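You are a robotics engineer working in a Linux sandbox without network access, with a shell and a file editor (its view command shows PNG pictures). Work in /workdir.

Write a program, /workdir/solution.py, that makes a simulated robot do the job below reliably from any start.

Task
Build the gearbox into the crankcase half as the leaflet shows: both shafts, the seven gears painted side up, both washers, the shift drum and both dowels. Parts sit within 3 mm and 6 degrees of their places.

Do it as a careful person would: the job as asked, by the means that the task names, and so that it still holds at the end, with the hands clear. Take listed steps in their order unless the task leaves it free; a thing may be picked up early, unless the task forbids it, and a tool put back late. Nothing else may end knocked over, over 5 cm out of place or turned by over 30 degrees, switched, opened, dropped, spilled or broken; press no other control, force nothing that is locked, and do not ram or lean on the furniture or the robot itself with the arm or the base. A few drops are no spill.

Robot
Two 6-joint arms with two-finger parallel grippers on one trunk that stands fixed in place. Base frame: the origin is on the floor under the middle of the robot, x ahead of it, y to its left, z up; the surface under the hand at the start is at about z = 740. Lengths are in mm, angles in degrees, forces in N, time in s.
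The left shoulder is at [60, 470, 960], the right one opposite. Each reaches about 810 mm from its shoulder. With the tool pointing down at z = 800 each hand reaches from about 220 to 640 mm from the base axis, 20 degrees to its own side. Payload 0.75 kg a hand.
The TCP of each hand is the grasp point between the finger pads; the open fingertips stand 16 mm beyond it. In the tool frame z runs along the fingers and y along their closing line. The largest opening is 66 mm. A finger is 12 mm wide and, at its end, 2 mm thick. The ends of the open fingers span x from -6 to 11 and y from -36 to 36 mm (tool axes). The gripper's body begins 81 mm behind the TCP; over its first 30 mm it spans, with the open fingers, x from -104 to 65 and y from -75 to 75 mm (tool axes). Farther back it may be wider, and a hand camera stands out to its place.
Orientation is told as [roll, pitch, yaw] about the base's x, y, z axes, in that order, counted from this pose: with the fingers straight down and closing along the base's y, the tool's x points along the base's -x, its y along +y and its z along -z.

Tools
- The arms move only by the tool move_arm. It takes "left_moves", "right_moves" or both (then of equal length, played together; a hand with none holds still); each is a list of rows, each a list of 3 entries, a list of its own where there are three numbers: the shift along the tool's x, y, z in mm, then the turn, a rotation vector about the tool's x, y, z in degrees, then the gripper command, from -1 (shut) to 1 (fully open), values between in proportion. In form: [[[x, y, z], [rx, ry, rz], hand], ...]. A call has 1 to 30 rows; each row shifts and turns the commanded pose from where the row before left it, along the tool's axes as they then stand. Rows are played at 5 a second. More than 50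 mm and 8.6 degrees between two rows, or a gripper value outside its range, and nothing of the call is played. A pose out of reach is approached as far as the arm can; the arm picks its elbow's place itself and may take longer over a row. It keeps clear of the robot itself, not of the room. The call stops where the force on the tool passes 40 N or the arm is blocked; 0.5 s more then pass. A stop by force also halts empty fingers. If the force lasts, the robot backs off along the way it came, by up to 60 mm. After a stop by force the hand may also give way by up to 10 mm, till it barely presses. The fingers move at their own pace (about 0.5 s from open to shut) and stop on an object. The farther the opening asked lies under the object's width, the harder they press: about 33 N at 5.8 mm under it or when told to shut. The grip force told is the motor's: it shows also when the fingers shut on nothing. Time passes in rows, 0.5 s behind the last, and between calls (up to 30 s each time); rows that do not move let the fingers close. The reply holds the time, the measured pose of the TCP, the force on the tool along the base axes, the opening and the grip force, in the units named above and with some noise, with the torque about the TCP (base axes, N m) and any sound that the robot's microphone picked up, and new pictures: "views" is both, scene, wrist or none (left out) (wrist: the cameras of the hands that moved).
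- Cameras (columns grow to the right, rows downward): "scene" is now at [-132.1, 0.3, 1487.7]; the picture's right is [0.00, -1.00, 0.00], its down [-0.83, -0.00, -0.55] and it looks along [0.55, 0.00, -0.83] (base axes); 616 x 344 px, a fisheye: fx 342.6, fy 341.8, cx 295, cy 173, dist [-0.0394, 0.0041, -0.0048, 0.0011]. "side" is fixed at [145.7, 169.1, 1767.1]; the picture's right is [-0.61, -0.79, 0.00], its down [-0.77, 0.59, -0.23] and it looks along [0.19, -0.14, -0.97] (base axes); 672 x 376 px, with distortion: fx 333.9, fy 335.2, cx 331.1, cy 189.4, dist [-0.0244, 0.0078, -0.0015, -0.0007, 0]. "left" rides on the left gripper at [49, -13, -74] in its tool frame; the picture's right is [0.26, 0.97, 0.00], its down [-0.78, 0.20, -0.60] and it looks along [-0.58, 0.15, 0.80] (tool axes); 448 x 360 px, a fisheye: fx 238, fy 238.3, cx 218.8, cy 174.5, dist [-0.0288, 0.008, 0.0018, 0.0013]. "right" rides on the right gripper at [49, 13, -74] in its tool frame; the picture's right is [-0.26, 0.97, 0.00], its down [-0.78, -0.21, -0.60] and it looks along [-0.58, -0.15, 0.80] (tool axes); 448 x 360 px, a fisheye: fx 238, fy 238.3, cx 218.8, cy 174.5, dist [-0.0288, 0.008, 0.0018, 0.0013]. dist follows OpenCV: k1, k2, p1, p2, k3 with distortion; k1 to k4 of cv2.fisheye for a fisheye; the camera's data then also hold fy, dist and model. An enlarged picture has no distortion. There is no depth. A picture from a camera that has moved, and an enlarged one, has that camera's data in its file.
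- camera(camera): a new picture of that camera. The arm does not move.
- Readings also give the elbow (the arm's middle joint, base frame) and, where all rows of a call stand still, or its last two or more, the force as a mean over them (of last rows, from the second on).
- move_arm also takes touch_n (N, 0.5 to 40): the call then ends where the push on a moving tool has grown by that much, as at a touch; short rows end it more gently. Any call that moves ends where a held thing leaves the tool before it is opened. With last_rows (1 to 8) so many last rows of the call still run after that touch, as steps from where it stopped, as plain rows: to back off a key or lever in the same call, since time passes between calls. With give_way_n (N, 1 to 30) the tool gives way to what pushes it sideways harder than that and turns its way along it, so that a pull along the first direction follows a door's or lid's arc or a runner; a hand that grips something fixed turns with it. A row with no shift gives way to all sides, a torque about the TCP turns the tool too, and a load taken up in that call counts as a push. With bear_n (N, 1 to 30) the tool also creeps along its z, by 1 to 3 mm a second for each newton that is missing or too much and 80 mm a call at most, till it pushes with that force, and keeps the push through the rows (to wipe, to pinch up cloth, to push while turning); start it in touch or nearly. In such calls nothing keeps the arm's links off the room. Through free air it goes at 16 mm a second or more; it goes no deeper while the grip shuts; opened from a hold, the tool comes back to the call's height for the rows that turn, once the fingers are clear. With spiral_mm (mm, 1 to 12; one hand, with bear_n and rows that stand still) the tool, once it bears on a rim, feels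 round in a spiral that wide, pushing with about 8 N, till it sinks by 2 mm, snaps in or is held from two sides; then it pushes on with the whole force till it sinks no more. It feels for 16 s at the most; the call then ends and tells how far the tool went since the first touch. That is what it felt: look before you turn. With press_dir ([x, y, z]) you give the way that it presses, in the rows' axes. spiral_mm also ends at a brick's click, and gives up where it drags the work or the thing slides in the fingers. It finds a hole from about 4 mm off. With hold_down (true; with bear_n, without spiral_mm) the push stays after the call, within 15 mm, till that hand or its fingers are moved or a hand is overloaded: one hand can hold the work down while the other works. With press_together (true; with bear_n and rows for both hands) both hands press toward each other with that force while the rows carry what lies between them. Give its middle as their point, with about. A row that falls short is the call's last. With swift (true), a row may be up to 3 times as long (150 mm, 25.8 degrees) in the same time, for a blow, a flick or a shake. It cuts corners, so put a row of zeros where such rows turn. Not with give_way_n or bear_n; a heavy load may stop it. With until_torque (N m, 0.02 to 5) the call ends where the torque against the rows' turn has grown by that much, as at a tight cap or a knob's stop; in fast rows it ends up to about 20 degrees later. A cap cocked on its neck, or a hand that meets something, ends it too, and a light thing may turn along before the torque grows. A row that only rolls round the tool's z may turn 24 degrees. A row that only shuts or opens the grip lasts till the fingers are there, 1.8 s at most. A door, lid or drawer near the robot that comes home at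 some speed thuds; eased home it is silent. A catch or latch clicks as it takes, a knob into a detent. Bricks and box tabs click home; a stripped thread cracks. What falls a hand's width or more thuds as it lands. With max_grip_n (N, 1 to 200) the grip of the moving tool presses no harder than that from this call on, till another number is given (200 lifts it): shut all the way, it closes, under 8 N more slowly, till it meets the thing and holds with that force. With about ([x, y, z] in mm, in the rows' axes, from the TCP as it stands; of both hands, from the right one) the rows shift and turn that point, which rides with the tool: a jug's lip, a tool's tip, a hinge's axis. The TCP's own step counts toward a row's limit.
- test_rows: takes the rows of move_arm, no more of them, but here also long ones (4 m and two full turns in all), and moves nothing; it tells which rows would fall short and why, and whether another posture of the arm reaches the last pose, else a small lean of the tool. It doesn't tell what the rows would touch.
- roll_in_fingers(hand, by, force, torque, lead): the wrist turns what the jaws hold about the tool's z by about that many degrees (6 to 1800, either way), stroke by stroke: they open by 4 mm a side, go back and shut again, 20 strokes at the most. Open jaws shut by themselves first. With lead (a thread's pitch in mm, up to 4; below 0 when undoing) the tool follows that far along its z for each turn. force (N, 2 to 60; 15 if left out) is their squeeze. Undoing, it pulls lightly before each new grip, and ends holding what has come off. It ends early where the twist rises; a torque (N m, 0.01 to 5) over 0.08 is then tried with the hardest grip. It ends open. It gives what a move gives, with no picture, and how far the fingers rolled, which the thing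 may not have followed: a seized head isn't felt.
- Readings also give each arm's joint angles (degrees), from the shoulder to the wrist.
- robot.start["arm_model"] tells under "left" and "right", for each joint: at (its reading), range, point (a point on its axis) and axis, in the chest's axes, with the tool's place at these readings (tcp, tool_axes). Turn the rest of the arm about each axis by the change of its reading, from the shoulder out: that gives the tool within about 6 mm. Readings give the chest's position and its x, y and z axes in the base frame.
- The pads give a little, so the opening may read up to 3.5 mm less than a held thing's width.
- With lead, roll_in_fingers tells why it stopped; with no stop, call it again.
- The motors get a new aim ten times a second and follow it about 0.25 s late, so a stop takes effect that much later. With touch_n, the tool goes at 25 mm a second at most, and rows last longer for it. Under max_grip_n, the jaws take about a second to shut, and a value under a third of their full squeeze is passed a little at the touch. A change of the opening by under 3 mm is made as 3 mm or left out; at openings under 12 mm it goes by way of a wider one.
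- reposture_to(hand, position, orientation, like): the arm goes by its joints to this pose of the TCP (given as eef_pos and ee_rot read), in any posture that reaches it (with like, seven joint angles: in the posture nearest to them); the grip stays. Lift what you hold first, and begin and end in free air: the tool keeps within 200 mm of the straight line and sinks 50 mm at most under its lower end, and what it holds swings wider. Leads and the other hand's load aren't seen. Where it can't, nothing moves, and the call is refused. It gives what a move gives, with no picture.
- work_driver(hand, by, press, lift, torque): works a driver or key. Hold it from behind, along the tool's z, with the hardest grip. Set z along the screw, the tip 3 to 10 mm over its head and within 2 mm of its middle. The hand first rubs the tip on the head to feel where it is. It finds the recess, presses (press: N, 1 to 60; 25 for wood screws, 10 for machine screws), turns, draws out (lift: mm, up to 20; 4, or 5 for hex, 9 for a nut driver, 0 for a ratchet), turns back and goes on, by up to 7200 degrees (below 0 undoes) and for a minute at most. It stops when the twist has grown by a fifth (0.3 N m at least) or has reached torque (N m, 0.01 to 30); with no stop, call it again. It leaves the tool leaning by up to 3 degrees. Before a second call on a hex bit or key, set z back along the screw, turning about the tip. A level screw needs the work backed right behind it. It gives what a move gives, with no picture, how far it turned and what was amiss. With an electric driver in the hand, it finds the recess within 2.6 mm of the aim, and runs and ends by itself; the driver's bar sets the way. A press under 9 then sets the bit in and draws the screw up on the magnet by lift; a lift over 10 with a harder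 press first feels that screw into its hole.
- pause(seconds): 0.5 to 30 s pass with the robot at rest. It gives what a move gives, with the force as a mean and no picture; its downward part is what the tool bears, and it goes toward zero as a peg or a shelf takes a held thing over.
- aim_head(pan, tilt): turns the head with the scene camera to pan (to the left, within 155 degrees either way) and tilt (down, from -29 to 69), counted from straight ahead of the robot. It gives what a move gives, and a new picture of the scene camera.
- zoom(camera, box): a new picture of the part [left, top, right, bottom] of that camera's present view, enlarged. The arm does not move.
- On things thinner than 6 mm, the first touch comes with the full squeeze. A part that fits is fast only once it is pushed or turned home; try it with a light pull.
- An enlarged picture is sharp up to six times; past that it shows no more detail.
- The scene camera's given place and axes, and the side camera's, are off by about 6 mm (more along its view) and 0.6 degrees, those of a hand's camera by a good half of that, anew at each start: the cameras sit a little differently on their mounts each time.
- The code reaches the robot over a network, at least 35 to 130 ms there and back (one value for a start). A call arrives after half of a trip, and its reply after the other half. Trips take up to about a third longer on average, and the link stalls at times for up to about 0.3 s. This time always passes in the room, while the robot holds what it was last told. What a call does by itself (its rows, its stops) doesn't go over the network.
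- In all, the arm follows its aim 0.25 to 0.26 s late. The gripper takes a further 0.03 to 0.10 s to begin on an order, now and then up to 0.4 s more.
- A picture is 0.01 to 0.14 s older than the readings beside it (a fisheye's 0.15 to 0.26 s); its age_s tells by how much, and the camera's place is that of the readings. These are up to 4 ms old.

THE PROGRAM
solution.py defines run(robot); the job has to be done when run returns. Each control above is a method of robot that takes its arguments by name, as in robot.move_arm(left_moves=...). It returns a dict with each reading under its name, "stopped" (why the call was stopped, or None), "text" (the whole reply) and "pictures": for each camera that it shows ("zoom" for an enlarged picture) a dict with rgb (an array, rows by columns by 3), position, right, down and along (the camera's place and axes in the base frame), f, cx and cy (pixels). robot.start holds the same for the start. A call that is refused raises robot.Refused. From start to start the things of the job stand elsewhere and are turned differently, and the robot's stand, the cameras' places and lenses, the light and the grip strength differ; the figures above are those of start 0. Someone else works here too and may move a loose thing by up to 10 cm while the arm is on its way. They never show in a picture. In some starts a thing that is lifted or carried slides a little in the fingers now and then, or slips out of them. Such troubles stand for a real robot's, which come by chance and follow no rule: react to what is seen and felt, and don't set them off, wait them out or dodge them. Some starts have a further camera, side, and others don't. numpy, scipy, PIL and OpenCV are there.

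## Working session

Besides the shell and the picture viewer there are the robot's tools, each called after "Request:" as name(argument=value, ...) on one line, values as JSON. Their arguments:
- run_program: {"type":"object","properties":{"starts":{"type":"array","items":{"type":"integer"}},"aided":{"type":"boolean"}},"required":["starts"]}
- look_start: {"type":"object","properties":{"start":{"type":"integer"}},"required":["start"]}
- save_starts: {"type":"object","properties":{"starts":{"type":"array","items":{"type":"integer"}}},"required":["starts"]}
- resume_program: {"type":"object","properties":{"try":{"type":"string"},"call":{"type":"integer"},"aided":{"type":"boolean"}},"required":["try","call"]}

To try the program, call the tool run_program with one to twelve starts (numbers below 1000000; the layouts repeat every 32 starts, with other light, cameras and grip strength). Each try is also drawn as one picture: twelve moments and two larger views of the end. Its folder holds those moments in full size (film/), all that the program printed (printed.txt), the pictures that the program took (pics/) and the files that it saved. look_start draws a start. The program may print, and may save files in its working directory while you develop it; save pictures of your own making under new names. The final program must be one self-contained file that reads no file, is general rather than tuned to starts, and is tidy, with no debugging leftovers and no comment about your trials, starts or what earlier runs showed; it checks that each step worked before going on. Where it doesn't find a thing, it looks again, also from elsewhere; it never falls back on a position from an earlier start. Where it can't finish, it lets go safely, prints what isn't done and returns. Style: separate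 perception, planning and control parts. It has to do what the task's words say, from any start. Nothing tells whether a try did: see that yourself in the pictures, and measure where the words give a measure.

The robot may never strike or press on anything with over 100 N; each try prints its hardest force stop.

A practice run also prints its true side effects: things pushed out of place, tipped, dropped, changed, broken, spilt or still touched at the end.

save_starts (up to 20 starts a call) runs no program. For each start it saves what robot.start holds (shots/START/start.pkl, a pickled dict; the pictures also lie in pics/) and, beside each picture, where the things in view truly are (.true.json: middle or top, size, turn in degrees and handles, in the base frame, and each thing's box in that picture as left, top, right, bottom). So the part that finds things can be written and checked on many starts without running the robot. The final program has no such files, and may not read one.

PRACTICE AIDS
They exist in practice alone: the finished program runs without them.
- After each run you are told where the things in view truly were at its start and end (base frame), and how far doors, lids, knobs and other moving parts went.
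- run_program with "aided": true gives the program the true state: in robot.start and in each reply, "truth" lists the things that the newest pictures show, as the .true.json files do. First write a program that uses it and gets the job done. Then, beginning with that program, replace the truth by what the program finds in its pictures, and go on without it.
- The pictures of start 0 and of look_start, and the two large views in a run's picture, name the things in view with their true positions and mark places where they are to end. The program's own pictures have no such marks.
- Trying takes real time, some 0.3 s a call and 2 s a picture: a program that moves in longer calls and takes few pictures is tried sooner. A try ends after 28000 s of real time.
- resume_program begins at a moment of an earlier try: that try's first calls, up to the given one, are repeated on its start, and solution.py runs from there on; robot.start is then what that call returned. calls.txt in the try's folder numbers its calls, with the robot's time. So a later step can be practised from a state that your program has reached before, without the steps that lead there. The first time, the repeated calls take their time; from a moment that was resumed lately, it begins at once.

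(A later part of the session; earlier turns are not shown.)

View /workdir/view/d3.png

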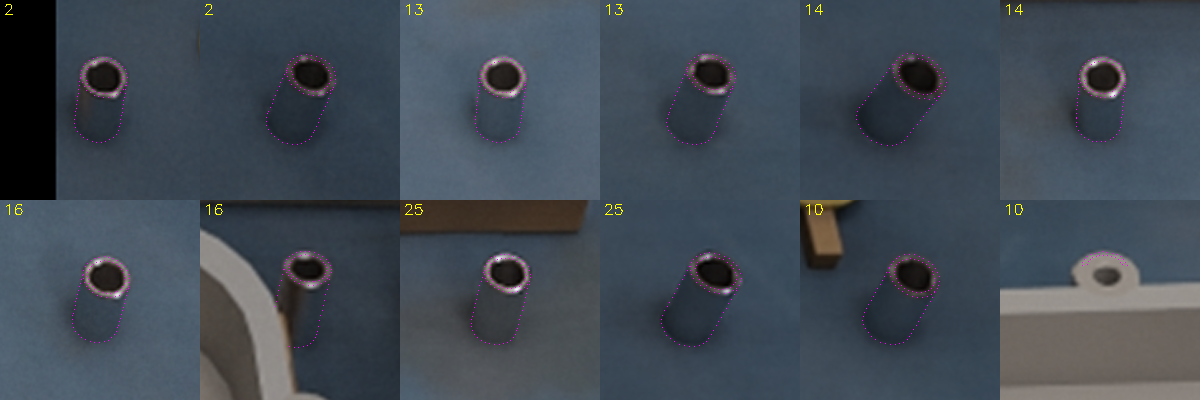

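```bash
cd /workdir && ls src dev && wc -l src/*.py && cat src/00_head.py src/10_geometry.py src/20_models.py
```

```text
dev:
ba.py
base.py
boot.pkl
calls.py
ch1.py
d1.py
d2.py
d3.py
d4.py
d5.py
dd.py
drop1.py
drop2.py
exp1.py
exp10.py
exp2.py
exp3.py
exp4.py
exp5.py
exp5b.py
exp6.py
exp7.py
exp8.py
exp9.py
f1.py
f2.py
f3.py
f4.py
f5.py
f6.py
f7.py
f8.py
f9.py
fd.py
fits.py
g1.py
g2.py
h1.py
h10.py
h11.py
h12.py
h13.py
h2.py
h3.py
h4.py
h5.py
h6.py
h7.py
h8.py
h9.py
held.pkl
j1.py
j10.py
j2.py
j3.py
j4.py
j5.py
j6.py
j7.py
j8.py
j9.py
kin.py
layouts.py
leaf.pkl
leaf.py
map.py
mk.sh
mont.py
mt.py
off.py
p1.py
p10.py
p2.py
p3.py
p4.py
p5.py
p6.py
p7.py
p8.py
p9.py
pics.py
q1.py
q2.py
q3.py
q4.py
rec.py
replay.py
rows.py
s1.py
s2.py
slips.py
st.py
st2.py
st3.py
st4.py
steps.pkl
sub.py
t.sh
t1.py
t10.py
t11.py
t12.py
t13.py
t14.py
t2.py
t3.py
t4.py
t5.py
t6.py
t7.py
t8.py
t9.py
truths.py
vis0.py
xbase.py

src:
00_head.py
10_geometry.py
20_models.py
22_parts.py
24_bench.py
30_perception.py
32_partfit.py
34_finder.py
40_planning.py
50_control.py
60_job.py
    18 src/00_head.py
   151 src/10_geometry.py
    88 src/20_models.py
   327 src/22_parts.py
    97 src/24_bench.py
   334 src/30_perception.py
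    79 src/32_partfit.py
   249 src/34_finder.py
   380 src/40_planning.py
   213 src/50_control.py
   506 src/60_job.py
  2442 total
"""Builds the gearbox into the crankcase half, in the order of the leaflet.

The file has six parts: geometry, models, perception, planning, control and the job itself.
Lengths are in mm and angles in degrees. Unless a name says otherwise, places are given in the
bench frame: its origin lies under the main shaft's bearing, z is the height above the floor,
and the countershaft's bearing lies towards -y.
"""
import math
from dataclasses import dataclass, replace
from functools import lru_cache
from itertools import product

import cv2
import numpy as np
from scipy.ndimage import gaussian_filter1d
from scipy.spatial import ConvexHull
from scipy.spatial.transform import Rotation

# ======================================================================================
# Geometry
# ======================================================================================

UP = np.array([0.0, 0.0, 1.0])
RAD = np.pi / 180
norm = np.linalg.norm


def unit(v):
    return v / (norm(v, axis=-1, keepdims=True) + 1e-12)


def turn(vector):
    """Rotation matrix of a rotation vector in degrees."""
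    return cv2.Rodrigues(np.asarray(vector, float) * RAD)[0]


def turn_vector(R):
    return Rotation.from_matrix(R).as_rotvec(degrees=True)


def about_y(angle):
    c, s = math.cos(angle * RAD), math.sin(angle * RAD)
    return np.array([[c, 0, s], [0, 1, 0], [-s, 0, c]])


def about_z(angle):
    c, s = math.cos(angle * RAD), math.sin(angle * RAD)
    return np.array([[c, -s, 0], [s, c, 0], [0, 0, 1]])


def angle_between(a, b):
    return math.atan2(norm(np.cross(a, b)), np.dot(a, b)) / RAD


def swing(a, b):
    """The smallest rotation that takes the direction a to the direction b."""
    return turn(unit(np.cross(a, b) + [1e-10, 0, 0]) * angle_between(a, b))


def circle(count):
    """Unit vectors all round the z axis."""
    a = np.arange(count) * 2 * np.pi / count
    return np.column_stack([np.cos(a), np.sin(a), np.zeros(count)])


def grid(*axes):
    return np.stack(np.meshgrid(*axes, indexing="ij"), -1).reshape(-1, len(axes)).astype(float)


class Pose:
    """A place and an orientation, or a row of them. Small changes are 6-vectors in mm and degrees."""

    def __init__(self, p=(0, 0, 0), R=np.eye(3)):
        self.p, self.R = np.array(p, float), R

    def __matmul__(self, other):
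        return Pose(self.p + (self.R @ other.p[..., None])[..., 0], self.R @ other.R)

    def __getitem__(self, index):
        return Pose(self.p[index], self.R[index])

    @property
    def axis(self):
        return self.R[..., 2]

    def inverse(self):
        return Pose(-self.p @ self.R, self.R.T)

    def apply(self, points):
        return np.asarray(points, float) @ self.R.T + self.p

    def local(self, points):
        return (np.asarray(points, float) - self.p) @ self.R

    def along(self, distance):
        return self.p + self.axis * distance

    def shifted(self, shift):
        return Pose(self.p + shift, self.R)

    def raised(self, height):
        return Pose(self.p + np.multiply.outer(height, UP), self.R)

    def nudged(self, change):
        return Pose(self.p + change[:3], turn(change[3:]) @ self.R)

    def change_to(self, other):
        return np.concatenate([other.p - self.p, turn_vector(other.R @ self.R.T)])

    def towards(self, other, share):
        return self.nudged(self.change_to(other) * share)


FINGERS_DOWN = np.diag([-1.0, 1.0, -1.0])
SIDES = {"left": 1, "right": -1}
SHOULDER = np.array([60.0, 470.0, 960.0])
UPPER_ARM = np.array([59.55, 0.0, 300.0])
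FOREARM = 300.0
WRIST_TO_TCP = 199.7
JOINT_LOW = np.array([-124.0, -64.0, 18.0, -154.0, 10.0, -172.0])
JOINT_HIGH = np.array([154.0, 70.0, 164.0, 154.0, 124.0, 172.0])
JOINT_STIFFNESS = np.array([43, 220, 200, 10, 37, 10]) * 1000 * RAD**2  # N mm a square degree


def shoulder(hand):
    return SHOULDER * [1, SIDES[hand], 1]


def forward(hand, q):
    """The tool's pose at these joint angles, with each joint's axis and pivot (base frame)."""
    s = SIDES[hand]
    waist = about_z(-s * q[0])
    upper = waist @ about_y(q[1])
    fore = upper @ about_y(q[2])
    rolled = fore @ about_z(-s * q[3])
    bent = rolled @ about_y(q[4])
    root = shoulder(hand)
    elbow = root + upper @ UPPER_ARM
    wrist = elbow + fore[:, 2] * FOREARM
    tool = Pose(wrist + bent[:, 2] * WRIST_TO_TCP, bent @ about_z(-s * q[5]))
    axes = [-s * UP, waist[:, 1], waist[:, 1], -s * fore[:, 2], rolled[:, 1], -s * bent[:, 2]]
    return tool, np.array(axes), np.array([root, root, elbow, elbow, wrist, wrist])


def inverse(hand, tool):
    """Joint angles (elbow up) for a tool pose in the base frame. If it is too far, they pass the limits."""
    s = SIDES[hand]
    x, y, z = (tool.along(-WRIST_TO_TCP) - shoulder(hand)).T
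    reach, upper = np.hypot(x, y), norm(UPPER_ARM)
    bend = np.arccos(np.clip((reach**2 + z**2 - upper**2 - FOREARM**2) / (2 * upper * FOREARM), -1, 1))
    rise = np.arctan2(reach, z) - np.arctan2(FOREARM * np.sin(bend), upper + FOREARM * np.cos(bend))
    crank, azimuth = math.atan2(UPPER_ARM[0], UPPER_ARM[2]), np.arctan2(y, x)
    forearm = Rotation.from_euler("ZY", np.stack([azimuth, rise + bend], -1)).as_matrix()
    xs, ys, zs = (forearm.swapaxes(-1, -2) @ tool.R).T
    return np.degrees([-s * azimuth, rise - crank, bend + crank, -s * np.arctan2(zs[1], zs[0]),
                       np.arccos(np.clip(zs[2], -1, 1)), -s * np.arctan2(ys[2], -xs[2])]).T


def within_limits(q, margin=0.0):
    return ((q > JOINT_LOW + margin) & (q < JOINT_HIGH - margin)).all(-1)


def tool_turn(heading, tilt):
    """Fingers down, hand camera behind them as seen along the heading, then tilted forward.

    The closing line of the fingers stays level."""
    return about_z(heading) @ about_y(-tilt) @ FINGERS_DOWN


# ======================================================================================
# Models: the crankcase, the bench round it, the parts and the gripper
# ======================================================================================

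BRIGHTER = np.ones(3) / math.sqrt(3)
ANY_CONTRAST = np.zeros(3)


class Edges:
    """Points on the edges of a thing. Towards `across` the colour changes by `contrast`.

    A contrast is a direction in red, green and blue, or a pair of them if either may show."""

    def __init__(self, points, tangents, across, contrast):
        self.points, self.tangents, self.across = points, tangents, across
        self.contrast = np.broadcast_to(contrast, (len(points), 2, 3))

    def __len__(self):
        return len(self.points)

    def __getitem__(self, keep):
        return Edges(self.points[keep], self.tangents[keep], self.across[keep], self.contrast[keep])

    def placed(self, pose):
        return Edges(pose.apply(self.points), self.tangents @ pose.R.T, self.across @ pose.R.T,
                     self.contrast)

    @staticmethod
    def join(pieces):
        return Edges(*(np.vstack([getattr(piece, name) for piece in pieces])
                       for name in ("points", "tangents", "across", "contrast")))

    @staticmethod
    def ring(centre, radius, contrast, count):
        """A level circle whose outside differs from its inside by `contrast`."""
        out = circle(count)
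        return Edges(np.array(centre) + out * radius, np.cross(UP, out), out, contrast)

    @staticmethod
    def line(start, end, across, contrast, count):
        share = (np.arange(count)[:, None] + 0.5) / count
        ones = np.ones((count, 1))
        return Edges(start + (end - start) * share, unit(end - start) * ones, across * ones, contrast)


MAT_Z, BOARD_Z, BEARING_Z, RIM_Z, RACK_Z = 740.0, 759.0, 781.7, 802.2, 760.2
MAIN_BEARING, COUNTER_BEARING, DRUM_BEARING = (0.0, 0.0), (0.0, -38.8), (38.04, -78.05)
BIG_BEARING = (0.04, 64.13)
DOWEL_BOSSES = [(-61.16, 104.1), (-68.2, -111.11)]
LUGS = [(12.02, 132.38), (66.14, 88.16), (75.22, 16.02), (80.03, -54.04), (19.96, -118.19),
        (-73.24, 41.05), (-76.18, -39.0)]
RIM_WIDTH = 6.51
RIM = np.array([
    (14.9, 124.0), (19.4, 122.5), (31.6, 117.0), (42.9, 108.1), (53.9, 93.7), (59.8, 78.8),
    (62.2, 59.6), (67.6, 7.0), (71.3, -76.3), (71.1, -85.5), (66.7, -94.5), (63.1, -99.4),
    (56.0, -106.5), (47.0, -109.1), (38.5, -109.9), (-40.9, -109.7), (-48.3, -108.9),
    (-54.1, -105.7), (-59.3, -101.6), (-63.3, -96.1), (-67.3, -89.1), (-67.4, -81.5),
    (-65.5, 25.0), (-61.8, 61.9), (-59.4, 79.7), (-53.5, 93.6), (-43.4, 107.5), (-30.9, 117.4),
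    (-17.5, 123.1), (-13.1, 124.2), (1.4, 125.9)])


def case_edges():
    """The edges of the crankcase by which a camera finds its own place."""
    pieces = []
    for centre, outer, inner in [(MAIN_BEARING, 15.43, 10.29), (COUNTER_BEARING, 15.43, 10.29),
                                 (DRUM_BEARING, 13.93, 8.71)]:
        pieces += [Edges.ring((*centre, BEARING_Z), outer, BRIGHTER, 24),
                   Edges.ring((*centre, BEARING_Z), inner, -BRIGHTER, 16)]
    pieces.append(Edges.ring((*BIG_BEARING, 784.9), 12.67, BRIGHTER, 16))
    for centres, z, outer, inner in [(LUGS, 802.04, 6.34, 2.69), (DOWEL_BOSSES, 801.7, 10.04, 5.32)]:
        for centre in centres:
            ring = Edges.ring((*centre, z), outer, -BRIGHTER, 20)
            depth = [cv2.pointPolygonTest(RIM.astype(np.float32), tuple(p[:2]), True) for p in ring.points]
            pieces += [ring[np.array(depth) < -RIM_WIDTH - 1], Edges.ring((*centre, z), inner, BRIGHTER, 10)]
    eyes = np.array(LUGS + DOWEL_BOSSES)
    corners = np.column_stack([RIM, np.full(len(RIM), RIM_Z)])
    for start, end in zip(corners, np.roll(corners, -1, 0)):
        out, count = np.cross(UP, unit(end - start)), max(1, round(norm(end - start) / 6))
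        for line in (Edges.line(start, end, out, BRIGHTER, count),
                     Edges.line(start + out * RIM_WIDTH, end + out * RIM_WIDTH, out, -BRIGHTER, count)):
            pieces.append(line[norm(line.points[:, None, :2] - eyes, axis=2).min(1) > 11])
    return Edges.join(pieces)


CASE_EDGES = case_edges()
CASE_MIDDLE = np.array([0.0, 5.0, 795.0])
```

```bash
cd /workdir && cat src/22_parts.py src/24_bench.py
```

```text
@dataclass(frozen=True)
class Colour:
    """A range of hues (degrees), of saturations (per cent) and of brightness (0 to 255)."""
    hue: tuple = (0, 360)
    saturation: tuple = (0, 100)
    brightness: tuple = (0, 1000)

    def shows(self, hsv):
        hue, saturation, brightness = np.moveaxis(hsv, -1, 0)
        return (((hue - self.hue[0]) % 360 <= self.hue[1] - self.hue[0])
                & (saturation * 100 >= self.saturation[0]) & (saturation * 100 <= self.saturation[1])
                & (brightness >= self.brightness[0]) & (brightness <= self.brightness[1]))


WHITE = Colour(saturation=(0, 18), brightness=(160, 1000))
STEEL = (Colour(saturation=(0, 10)), Colour((-20, 70), (0, 33)))
DARK_STEEL = (Colour(saturation=(0, 12), brightness=(0, 135)), Colour((-20, 70), (0, 33), (0, 135)))
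STEEL_WEIGHT = 7.0e-5  # N a cubic mm


@dataclass(frozen=True)
class Grip:
    """A place to pinch a part: the height on it, its width there, and how bad the place is.

    For a thin rim, the fingertips are first set down on what lies at the height `ledge`.
    gaps are the openings to try on the way there, on each side."""
    height: float
    width: float
    cost: float = 0.0
    ledge: float = None
    gaps: tuple = (7, 3.5)


class Shape:
    """A turned part. In its own frame z runs along the axis, up from the end that goes in first.

    profile: (z, outer radius) pairs. rings: (z, radius, contrast outwards, side) of the circles
    that show on it, where side is 1 or -1 if only the half towards or away from the eye is sharp.
    flanks: (z from, z to, radius, contrast) of the stretches whose outline shows.
    marks: (z, radius) of circles on it that have one of its colours.
    details: (pixels a mm, rings), the finer rings that show in their stead from that scale on.
    texture: edges, such as those of teeth, that tell what it is but not just where it is.
    aspects: (elevation, shape) pairs; the part looks like that shape to an eye under that elevation."""

    def __init__(self, profile, bore, rings, flanks, grips, marks, colours, details=(np.inf, ()), texture=None,
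                 aspects=()):
        self.texture, self.aspects = texture, aspects
        self.heights, self.radii = np.array(profile, float).T
        self.detail_scale, self.details = details
        self.bore, self.rings, self.flanks, self.grips, self.colours = bore, rings, flanks, grips, colours
        self.marks = np.vstack([circle(12) * radius + UP * z for z, radius in marks])
        self.length, self.radius = self.heights[-1], self.radii.max()
        self.middle = UP * self.length / 2
        self.slender = bool(self.length > 2 * self.radius)
        self.skin = self.surface(1.0)
        self.hull = self.surface(4.0)
        radii = np.interp(np.arange(0.25, self.length, 0.5), self.heights, self.radii)
        self.weight = np.pi * (radii**2 - bore**2).sum() * 0.5 * STEEL_WEIGHT

    def surface(self, spacing):
        outline = [(0, 0), *zip(self.heights, self.radii), (self.length, 0)]
        points = []
        for a, b in zip(outline, outline[1:]):
            for z, radius in np.linspace(a, b, int(math.dist(a, b) / spacing) + 2):
                points.append(circle(int(2 * np.pi * radius / spacing) + 1) * radius + UP * z)
        return np.vstack(points)

    def contains(self, points, margin):
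        z, radius = points[..., 2], np.hypot(points[..., 0], points[..., 1])
        return ((z > -margin) & (z < self.length + margin) & (radius > self.bore - margin)
                & (radius < np.interp(z, self.heights, self.radii) + margin))

    def hides(self, points, eye, margin):
        """Which points this part keeps from the eye; all in the part's own frame."""
        rays, size = unit(eye - points), math.hypot(self.radius, self.length / 2) + 2
        nearest = ((self.middle - points) * rays).sum(1)
        close = norm(points + rays * nearest[:, None] - self.middle, axis=1) < size
        steps = nearest[close, None] + np.arange(-size, size, 0.8)
        inside = self.contains(points[close, None] + rays[close, None] * steps[..., None], margin)
        close[close] = (inside & (steps > 0.5)).any(1)
        return close

    def aspect(self, eye):
        """The part as it looks from this place in its own frame."""
        elevation = 90 - angle_between(eye - self.middle, UP)
        return next((shape for limit, shape in self.aspects if elevation < limit), self)

    def edges(self, eye, scale=0.0):
        """The edges that show from this place in the part's own frame."""
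        if self.aspect(eye) is not self:
            return self.aspect(eye).edges(eye, scale)
        towards, distance = unit(eye * [1, 1, 0] + [1e-9, 0, 0]), max(math.hypot(*eye[:2]), 1e-6)
        pieces = []
        for z, radius, contrast, side in self.rings if scale < self.detail_scale else self.details:
            ring = Edges.ring((0, 0, z), radius, contrast, int(24 + 1.5 * radius))
            facing = unit((eye - ring.points) * [1, 1, 0])
            pieces.append(ring[side * (ring.across * facing).sum(1) > -0.1])
        for low, high, radius, contrast in self.flanks:
            if distance > 1.5 * radius:
                for sign in (1, -1):
                    out = about_z(sign * math.acos(radius / distance) / RAD) @ towards
                    pieces.append(Edges.line(out * radius + UP * low, out * radius + UP * high, out,
                                             contrast, int((high - low) / 2) + 2))
        return self.showing(Edges.join(pieces), eye)

    def showing(self, edges, eye):
        end_on = np.abs((edges.tangents * unit(eye - edges.points)).sum(1)) > 0.93
        return edges[~end_on & ~self.hides(edges.points, eye, -0.35)]

    def features(self, eye, scale=0.0):
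        """The edges and the texture that show from this place."""
        edges, texture = self.edges(eye, scale), self.aspect(eye).texture
        if texture:
            facing = np.abs((texture.across * unit(eye - texture.points)).sum(1)) < 0.75
            edges = Edges.join([edges, self.showing(texture[facing], eye)])
        return edges

    def marks_seen(self, eye):
        return self.marks[~self.hides(self.marks, eye, -0.35)]

    def halo(self, eye):
        """Points a little outside the outline that the part has from this place."""
        edges = self.edges(eye)
        points = edges.points + edges.across * 2.5
        if self.texture and not self.slender:
            points = circle(24) * (self.radius + 2.5) + self.middle
        return points[~self.hides(points + unit(points - eye) * 200, eye, 1.0)]


def gear(diameter, paint, colour):
    """paint is the hub's red, green and blue; the white gear's hub has no painted ring round it."""
    tips, paint = diameter / 2, np.array(paint, float)
    profile = [(0, tips), (11.9, tips), (12, 11.6), (14.5, 11.6), (15, 11.1)]
    hub = [(14.5, 11.6, ANY_CONTRAST, -1), (12, 11.6, ANY_CONTRAST, 1)]
    if colour is WHITE:
        rings = [(15, 8.78, BRIGHTER, 1), (15, 11.6, -BRIGHTER, 0), (12, 8.78, BRIGHTER, -1)]
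        details = [*hub, (15, 11.1, ANY_CONTRAST, 1), (15, 9.3, ANY_CONTRAST, -1), (14.5, 8.78, BRIGHTER, 1)]
    else:
        tinge = unit(paint - paint.mean())
        rings = [(14.7, 8.9, (unit(paint), tinge), 1), (12, 14.6, -tinge, 0), (12, 8.78, (unit(paint), tinge), -1)]
        details = rings + hub + [(12, tips - 3.4, ANY_CONTRAST, 0)] * (tips > 20.7)
    grips = [Grip(8, diameter), Grip(12, diameter, 2.0)] + [Grip(13, 23.2, 3.0, 12, (3,))] * (tips > 16)
    out = circle(int(diameter))
    teeth = Edges.join([Edges(out * radius + UP * z, tangents, np.cross(UP, out), ANY_CONTRAST)
                        for z, radius, tangents in [(0, tips - 1.5, out), (11.9, tips - 1.5, out), (6, tips, out * 0 + UP)]])
    back = Shape(profile, 8.78, [(0, 8.78, ANY_CONTRAST, 0), (14.5, 8.78, ANY_CONTRAST, -1)], [], grips,
                 [(0, 9.8), (0, tips - 3.7), (6, tips)], STEEL, texture=teeth)
    edge_on = Shape(profile, 8.78, [(0, tips - 1, ANY_CONTRAST, 0), (11.9, tips - 1, ANY_CONTRAST, 0), hub[0][:3] + (0,)],
                    [(1, 11, tips - 0.4, ANY_CONTRAST)], grips, [(3, tips), (9, tips)], STEEL, texture=teeth)
    return Shape(profile, 8.78, rings, [], grips, [(15, 10.2)], (colour,), (5.0, details), teeth,
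                 [(-13, back), (13, edge_on)])


def dowel():
    """From the side it shows as a bar with lengthwise shading."""
    profile, flanks = [(0, 4.5), (0.5, 4.95), (19.5, 4.95), (20, 4.5)], [(1, 19, 4.95, ANY_CONTRAST)]
    grips, marks = [Grip(17, 9.9), Grip(20.5, 9.9, 2.0)], [(16, 4.95), (10, 4.95), (4, 4.95)]
    shading = Edges.join([Edges.line(out * 4.95, out * 4.95 + UP * 20, np.cross(UP, out), ANY_CONTRAST, 5)
                          for out in circle(16)])
    side = Shape(profile, 3.95, [(0.2, 4.8, ANY_CONTRAST, 0), (19.8, 4.8, ANY_CONTRAST, 0)], flanks, grips,
                 marks, STEEL, texture=shading)
    rings = [(20, 3.95, BRIGHTER, 0), (20, 4.95, BLUER_OR_DARKER, 0), (0.5, 4.95, ANY_CONTRAST, 1)]
    details = [(20, 3.95, ANY_CONTRAST, 0), (20, 4.45, ANY_CONTRAST, 0), (19.45, 4.95, ANY_CONTRAST, 1),
               (0.55, 4.95, ANY_CONTRAST, 1)]
    return Shape(profile, 3.95, rings, flanks, grips, marks + [(20, 4.2)], STEEL, (5.0, details), aspects=[(27, side)])


BRASS = np.array([(0.57, 0.42, -0.71), (0.25, 0.22, 0.12)])
BLUER_OR_BRIGHTER = unit(np.array([(-0.6, 0.1, 0.9), (1, 1, 1)]))
BLUER_OR_DARKER = unit(np.array([(-0.9, -0.2, 0.6), (-1, -0.9, -0.7)]))
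GEARS = {"red": gear(56, (190, 40, 30), Colour((-15, 13), (38, 100))),
         "yellow": gear(49, (215, 185, 30), Colour((41, 70), (48, 100))),
         "green": gear(42, (35, 135, 50), Colour((95, 160), (28, 100))),
         "blue": gear(36, (45, 100, 205), Colour((205, 235), (44, 100), (110, 1000))),
         "white": gear(27, (200, 200, 200), WHITE),
         "orange": gear(34, (215, 115, 30), Colour((14, 40), (50, 100), (120, 1000))),
         "purple": gear(41, (120, 55, 160), Colour((255, 315), (25, 100)))}
MAIN_SHAFT = Shape(
    [(0, 6), (1.5, 7.5), (15.9, 7.5), (16, 12), (30, 12), (30.1, 10.3), (33, 10.3), (33.1, 8.5),
     (87, 8.5), (89, 7.5), (116.5, 7.5), (118, 6)], 0,
    [(118, 5.95, ANY_CONTRAST, 1), (116.4, 7.55, ANY_CONTRAST, 0), (112, 7.6, BRIGHTER, 1),
     (100, 7.65, -BRIGHTER, 1), (1.5, 7.5, ANY_CONTRAST, 1)],
    [(36, 85, 8.45, ANY_CONTRAST), (91, 116, 7.6, ANY_CONTRAST), (2, 15, 7.5, ANY_CONTRAST)],
    [Grip(47, 17), Grip(62, 17, 0.2), Grip(78, 17, 0.4)],
    [(118, 3), (106, 7.5), (94, 7.5)], STEEL)
COUNTERSHAFT = Shape(
    [(0, 6), (1.5, 7.5), (15.9, 7.5), (16, 12.5), (18, 12.5), (18.1, 8.5), (87, 8.5), (89, 7.5),
     (100.5, 7.5), (102, 6)], 0,
    [(102, 5.95, ANY_CONTRAST, 1), (100.4, 7.55, ANY_CONTRAST, -1), (99.5, 7.6, -BRIGHTER, 1),
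     (92, 7.65, BRIGHTER, 1), (18, 12.3, ANY_CONTRAST, 0), (1.5, 7.5, ANY_CONTRAST, 1)],
    [(21, 85, 8.45, ANY_CONTRAST), (91, 99, 7.6, ANY_CONTRAST), (2, 15, 7.5, ANY_CONTRAST)],
    [Grip(45, 17), Grip(60, 17, 0.2), Grip(76, 17, 0.4)],
    [(102, 3), (96, 7.5), (18, 10.5)], STEEL)
WASHER = Shape(
    [(0, 13.65), (2, 13.65)], 9.15,
    [(0.2, 13.65, -BRASS, 1), (1.9, 13.65, -BRASS, -1), (1.9, 9.15, BRASS, 1), (0.2, 9.15, BRASS, -1)],
    [], [Grip(1, 27.3, ledge=0)], [(2, 11.4)], (Colour((36, 70), (8, 70)), Colour(saturation=(0, 25), brightness=(160, 1000))))
DOWEL = dowel()
DRUM = Shape(
    [(0, 5), (1, 6), (13.9, 6), (14, 16.5), (15, 17.5), (73, 17.5), (74, 16.5), (74.1, 9), (90, 9), (91, 8)], 0,
    [(91, 8.3, ANY_CONTRAST, 0), (73.5, 17.2, ANY_CONTRAST, 0), (14.5, 17.3, ANY_CONTRAST, 1)],
    [(16, 72, 17.45, BLUER_OR_BRIGHTER), (76, 89, 8.95, ANY_CONTRAST), (1, 13, 6, BLUER_OR_BRIGHTER)],
    [Grip(57, 35), Grip(44, 35, 0.2), Grip(82, 18, 4.0)],
    [(20, 17.5), (36, 17.5), (52, 17.5), (68, 17.5), (74.1, 13), (84, 9), (91, 5)], DARK_STEEL,
    (2.8, [(91, 7.95, ANY_CONTRAST, 0), (90, 8.95, ANY_CONTRAST, 0), (74, 16.45, ANY_CONTRAST, 0),
           (73, 17.45, ANY_CONTRAST, 0), (74.1, 9, ANY_CONTRAST, 1), (15, 17.45, BLUER_OR_BRIGHTER, 1)]))


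@dataclass
class Seat:
    """Where a part rests. On its way down it meets the seat with its origin at the height `mouth`.

    Gears and washers go over the part `carrier`."""
    pose: Pose
    mouth: float
    carrier: object = None

    @property
    def depth(self):
        return self.mouth - self.pose.p[2]

    def holds(self, pose):
        return norm(pose.p - self.pose.p) < 3 and angle_between(pose.axis, self.pose.axis) < 5


class Part:
    """A part of the gearbox, where it belongs and where it was last seen."""

    def __init__(self, name, shape, place, height, mouth, carrier=None):
        self.name, self.shape = name, shape
        self.seat = Seat(Pose((*place, height)), mouth, carrier)
        self.pose = self.last_seen = None
        self.fitted = False

    @property
    def middle(self):
        return self.pose.apply(self.shape.middle)

    def hides(self, points, eye):
        if self.pose is None:
            return np.zeros(len(points), bool)
        return self.shape.hides(self.pose.local(points), self.pose.local(eye), 1.0)


def gearbox():
    """All parts in the order of the leaflet."""
    foot = BEARING_Z - 15.6
    main = Part("main shaft", MAIN_SHAFT, MAIN_BEARING, foot, BEARING_Z)
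    counter = Part("countershaft", COUNTERSHAFT, COUNTER_BEARING, foot, BEARING_Z)

    def threaded(name, shape, shaft, height):
        return Part(name, shape, shaft.seat.pose.p[:2], foot + height, foot + shaft.shape.length, shaft)

    stacks = [(counter, 18.1, ("red", "yellow", "green", "blue")), (main, 33.2, ("white", "orange", "purple"))]
    return [main, counter,
            *(threaded(f"{colour} gear", GEARS[colour], shaft, lowest + 15.25 * k)
              for shaft, lowest, colours in stacks for k, colour in enumerate(colours)),
            threaded("countershaft's washer", WASHER, counter, 79),
            threaded("main shaft's washer", WASHER, main, 79),
            Part("shift drum", DRUM, DRUM_BEARING, BEARING_Z - 14, BEARING_Z),
            Part("left dowel", DOWEL, DOWEL_BOSSES[0], RIM_Z - 8, RIM_Z),
            Part("right dowel", DOWEL, DOWEL_BOSSES[1], RIM_Z - 8, RIM_Z)]


OPEN = 66.0
FINGERTIP = 16.3
PINCH = np.array([2.5, 0.0, 11.0])


class Block:
    """A convex piece of the gripper between two rectangles, each (z, x from, x to, y from, y to)."""

    def __init__(self, near, far, spacing):
        near, far = np.array(near, float), np.array(far, float)
        corners = [(x, y, r[0]) for r in (near, far) for x in r[1:3] for y in r[3:5]]
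        self.planes = np.unique(ConvexHull(corners).equations.round(6), axis=0)
        points, layers = [], np.linspace(near, far, int(abs(far[0] - near[0]) / spacing) + 2)
        for k, (z, *sides) in enumerate(layers):
            xs, ys = (np.linspace(a, b, int((b - a) / spacing) + 2) for a, b in (sides[:2], sides[2:]))
            layer = grid(xs, ys, [z])
            rim = np.isin(layer[:, 0], sides[:2]) | np.isin(layer[:, 1], sides[2:])
            points.append(layer[rim | (k == 0)])
        self.points = np.vstack(points)

    def hides(self, points, eye, margin):
        start = points @ self.planes[:, :3].T + self.planes[:, 3] - margin
        end = self.planes[:, :3] @ eye + self.planes[:, 3] - margin
        crossing = start / (start - end + 1e-12)
        enter = np.where(start > 0, np.where(end > 0, 2, crossing), 0).max(1)
        leave = np.where((start <= 0) & (end > 0), crossing, 1).min(1)
        return enter < leave


FINGER = [Block((FINGERTIP, -3.3, 8.3, 0.6, 2.2), (-5, -11, 12.5, 1.8, 11.3), 2.0),
          Block((-5, -11, 12.5, 1.8, 11.3), (-42, -27, 21, 4, 27), 4.0),
          Block((-44, -29, 28, 4, 30), (-81, -29, 28, 4, 32), 8.0)]
HOUSING = [Block((-81, -32, 32, -75, 75), (-115, -32, 32, -75, 75), 9.0),
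           Block((-72, 35, 65, -28, 28), (-111, 30, 65, -28, 28), 9.0),
           Block((-85, -104, -55, -25, 25), (-140, -104, -30, -25, 25), 9.0),
           Block((-115, -40, 40, -40, 40), (-230, -40, 40, -40, 40), 14.0)]
FINGER_POINTS = np.vstack([block.points for block in FINGER])
HOUSING_POINTS = np.vstack([block.points for block in HOUSING])


@lru_cache(200)
def gripper_points(width, closing_to=OPEN):
    """Points all over the gripper at this opening, and on its fingertips as they close (tool frame)."""
    finger = np.vstack([FINGER_POINTS + [0, width / 2, 0],
                        *(FINGER[0].points[::2] + [0, y, 0] for y in np.arange(closing_to / 2, width / 2, 2.5))])
    return np.vstack([finger, finger * [1, -1, 1], HOUSING_POINTS])


@dataclass
class Fingers:
    """The fingers, as something that stands in the camera's way."""
    tool: Pose
    width: float

    def hides(self, points, eye):
        hidden = np.zeros(len(points), bool)
        for sign in (1, -1):
            local, seen_from = (self.tool.local(p) * [1, sign, 1] - [0, self.width / 2, 0] for p in (points, eye))
            for block in FINGER:
                hidden |= block.hides(local, seen_from, 0.0)
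        return hidden


FURNITURE = [  # x from, x to, y from, y to, top
    (-85, 86, -128, 143, BOARD_Z),  # the board under the crankcase
    (-43, 113, -257, -161, RACK_Z),  # the shafts' rack
    (-91, -59, -257, -161, 750.4),  # the dowels' rack
    (-158, -110, -186.6, -181, 747), (-158, -110, -236.6, -231, 747),  # the washers' rails
    (-24, 205, -900, -300, 753), (10, 195, -900, -328, 790),  # the wiring board and what is on it
    (-175, -70, -900, -352, 753), (-70, -35, -900, -368, 753),  # its leads
    (222, 420, -900, -352, 1000)]  # its card
SHAFT_HOLES = [Seat(Pose((85.0, -188.8, 744)), RACK_Z), Seat(Pose((35.0, -238.8, 744)), RACK_Z)]
RACK_HOLES = {MAIN_SHAFT: SHAFT_HOLES, COUNTERSHAFT: SHAFT_HOLES, DRUM: [Seat(Pose((-15.1, -188.8, 746)), RACK_Z)]}
MAT = (-213, 240, -400, 298)  # the part of it that is searched
CASE_FLOOR_Z = 780.0
LEAFLET_WIDTH, LEAFLET_DEPTH = 420.0, 195.0
LEAFLET_SLOPE = np.array([134.0, 0.0, 265.0])  # from the sheet's foot to its top
PLATFORM = (-400, 182, -720, 720, 835)  # the robot's own, in the base frame


class Relief:
    """The height of everything over the bench, on a grid."""
    STEP = 1.25
    CORNER = np.array([-480.0, -900.0])
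    CELLS = (760, 1280)
    MARGINS = (0, 1.5, 3, 6, 10, 18)

    def __init__(self, heights):
        self.heights = heights
        self.grown = {0: heights}

    @classmethod
    def of_bench(cls, base):
        """The fixed things. base is the robot's base frame in the bench frame."""
        relief = cls(np.full(cls.CELLS, MAT_Z, np.float32))
        for *sides, top in FURNITURE:
            relief.fill(rectangle(*sides), top)
        relief.fill(base.apply(rectangle(*PLATFORM[:4])), PLATFORM[4])
        rim = np.column_stack([RIM, np.zeros(len(RIM))])
        outward = np.cross(UP, unit(np.roll(rim, -1, 0) - np.roll(rim, 1, 0)))
        relief.fill(rim + outward * RIM_WIDTH, RIM_Z)
        relief.fill(rim, CASE_FLOOR_Z)
        for centres, radius, top in [(LUGS, 6.3, RIM_Z), (DOWEL_BOSSES, 10, RIM_Z), ([BIG_BEARING], 32, 785)]:
            for centre in centres:
                relief.fill(circle(24) * radius + (*centre, 0), top)
        return relief

    def fill(self, corners, top):
        cells = (corners[:, :2] - self.CORNER) / self.STEP
        cv2.fillPoly(self.heights, [np.round(cells[:, ::-1] * 16).astype(np.int32)], float(top), shift=4)
        self.grown = {0: self.heights}

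    def add_leaflet(self, foot):
        for x in np.arange(-2, LEAFLET_DEPTH, 3):
            top = MAT_Z + LEAFLET_SLOPE[2] * min(1, (x + 7) / LEAFLET_SLOPE[0])
            self.fill(foot.apply(rectangle(x, x + 4, -LEAFLET_WIDTH / 2 - 3, LEAFLET_WIDTH / 2 + 3)), top)

    def cells(self, points):
        index = np.round((points[..., :2] - self.CORNER) / self.STEP).astype(int)
        return tuple(np.clip(index[..., k], 0, self.CELLS[k] - 1) for k in (0, 1))

    def with_points(self, points):
        heights = self.heights.copy()
        np.maximum.at(heights, self.cells(points), points[:, 2])
        return Relief(heights)

    def with_parts(self, parts):
        skins = [part.pose.apply(part.shape.skin) for part in parts if part.pose is not None]
        return self.with_points(np.vstack([np.zeros((0, 3)), *skins]))

    def widened(self, margin):
        """The greatest height within the margin of each cell; the least if the margin is below 0."""
        if margin not in self.grown:
            disc = cv2.getStructuringElement(cv2.MORPH_ELLIPSE, (2 * round(abs(margin) / self.STEP) + 1,) * 2)
            self.grown[margin] = (cv2.dilate if margin > 0 else cv2.erode)(self.heights, disc)
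        return self.grown[margin]

    def height(self, points, margin=0):
        return self.widened(margin)[self.cells(points)]

    def clearance(self, points, wariness):
        """The widest margin that all these points keep; -1 if one of them touches.

        wariness is the share of the margin that each point has to keep downwards as well."""
        kept, cells = -1, self.cells(points)
        for margin in self.MARGINS:
            if (points[:, 2] - wariness * margin < self.widened(margin)[cells] - 0.3).any():
                break
            kept = margin
        return kept

    def hides(self, points, eye):
        march = points[:, None] + unit(eye - points)[:, None] * np.arange(4.0, 100.0, 3.0)[:, None]
        return (march[..., 2] < self.height(march) - 2).any(1)


def rectangle(x_from, x_to, y_from, y_to):
    return np.array([(x_from, y_from, 0), (x_to, y_from, 0), (x_to, y_to, 0), (x_from, y_to, 0)], float)
```

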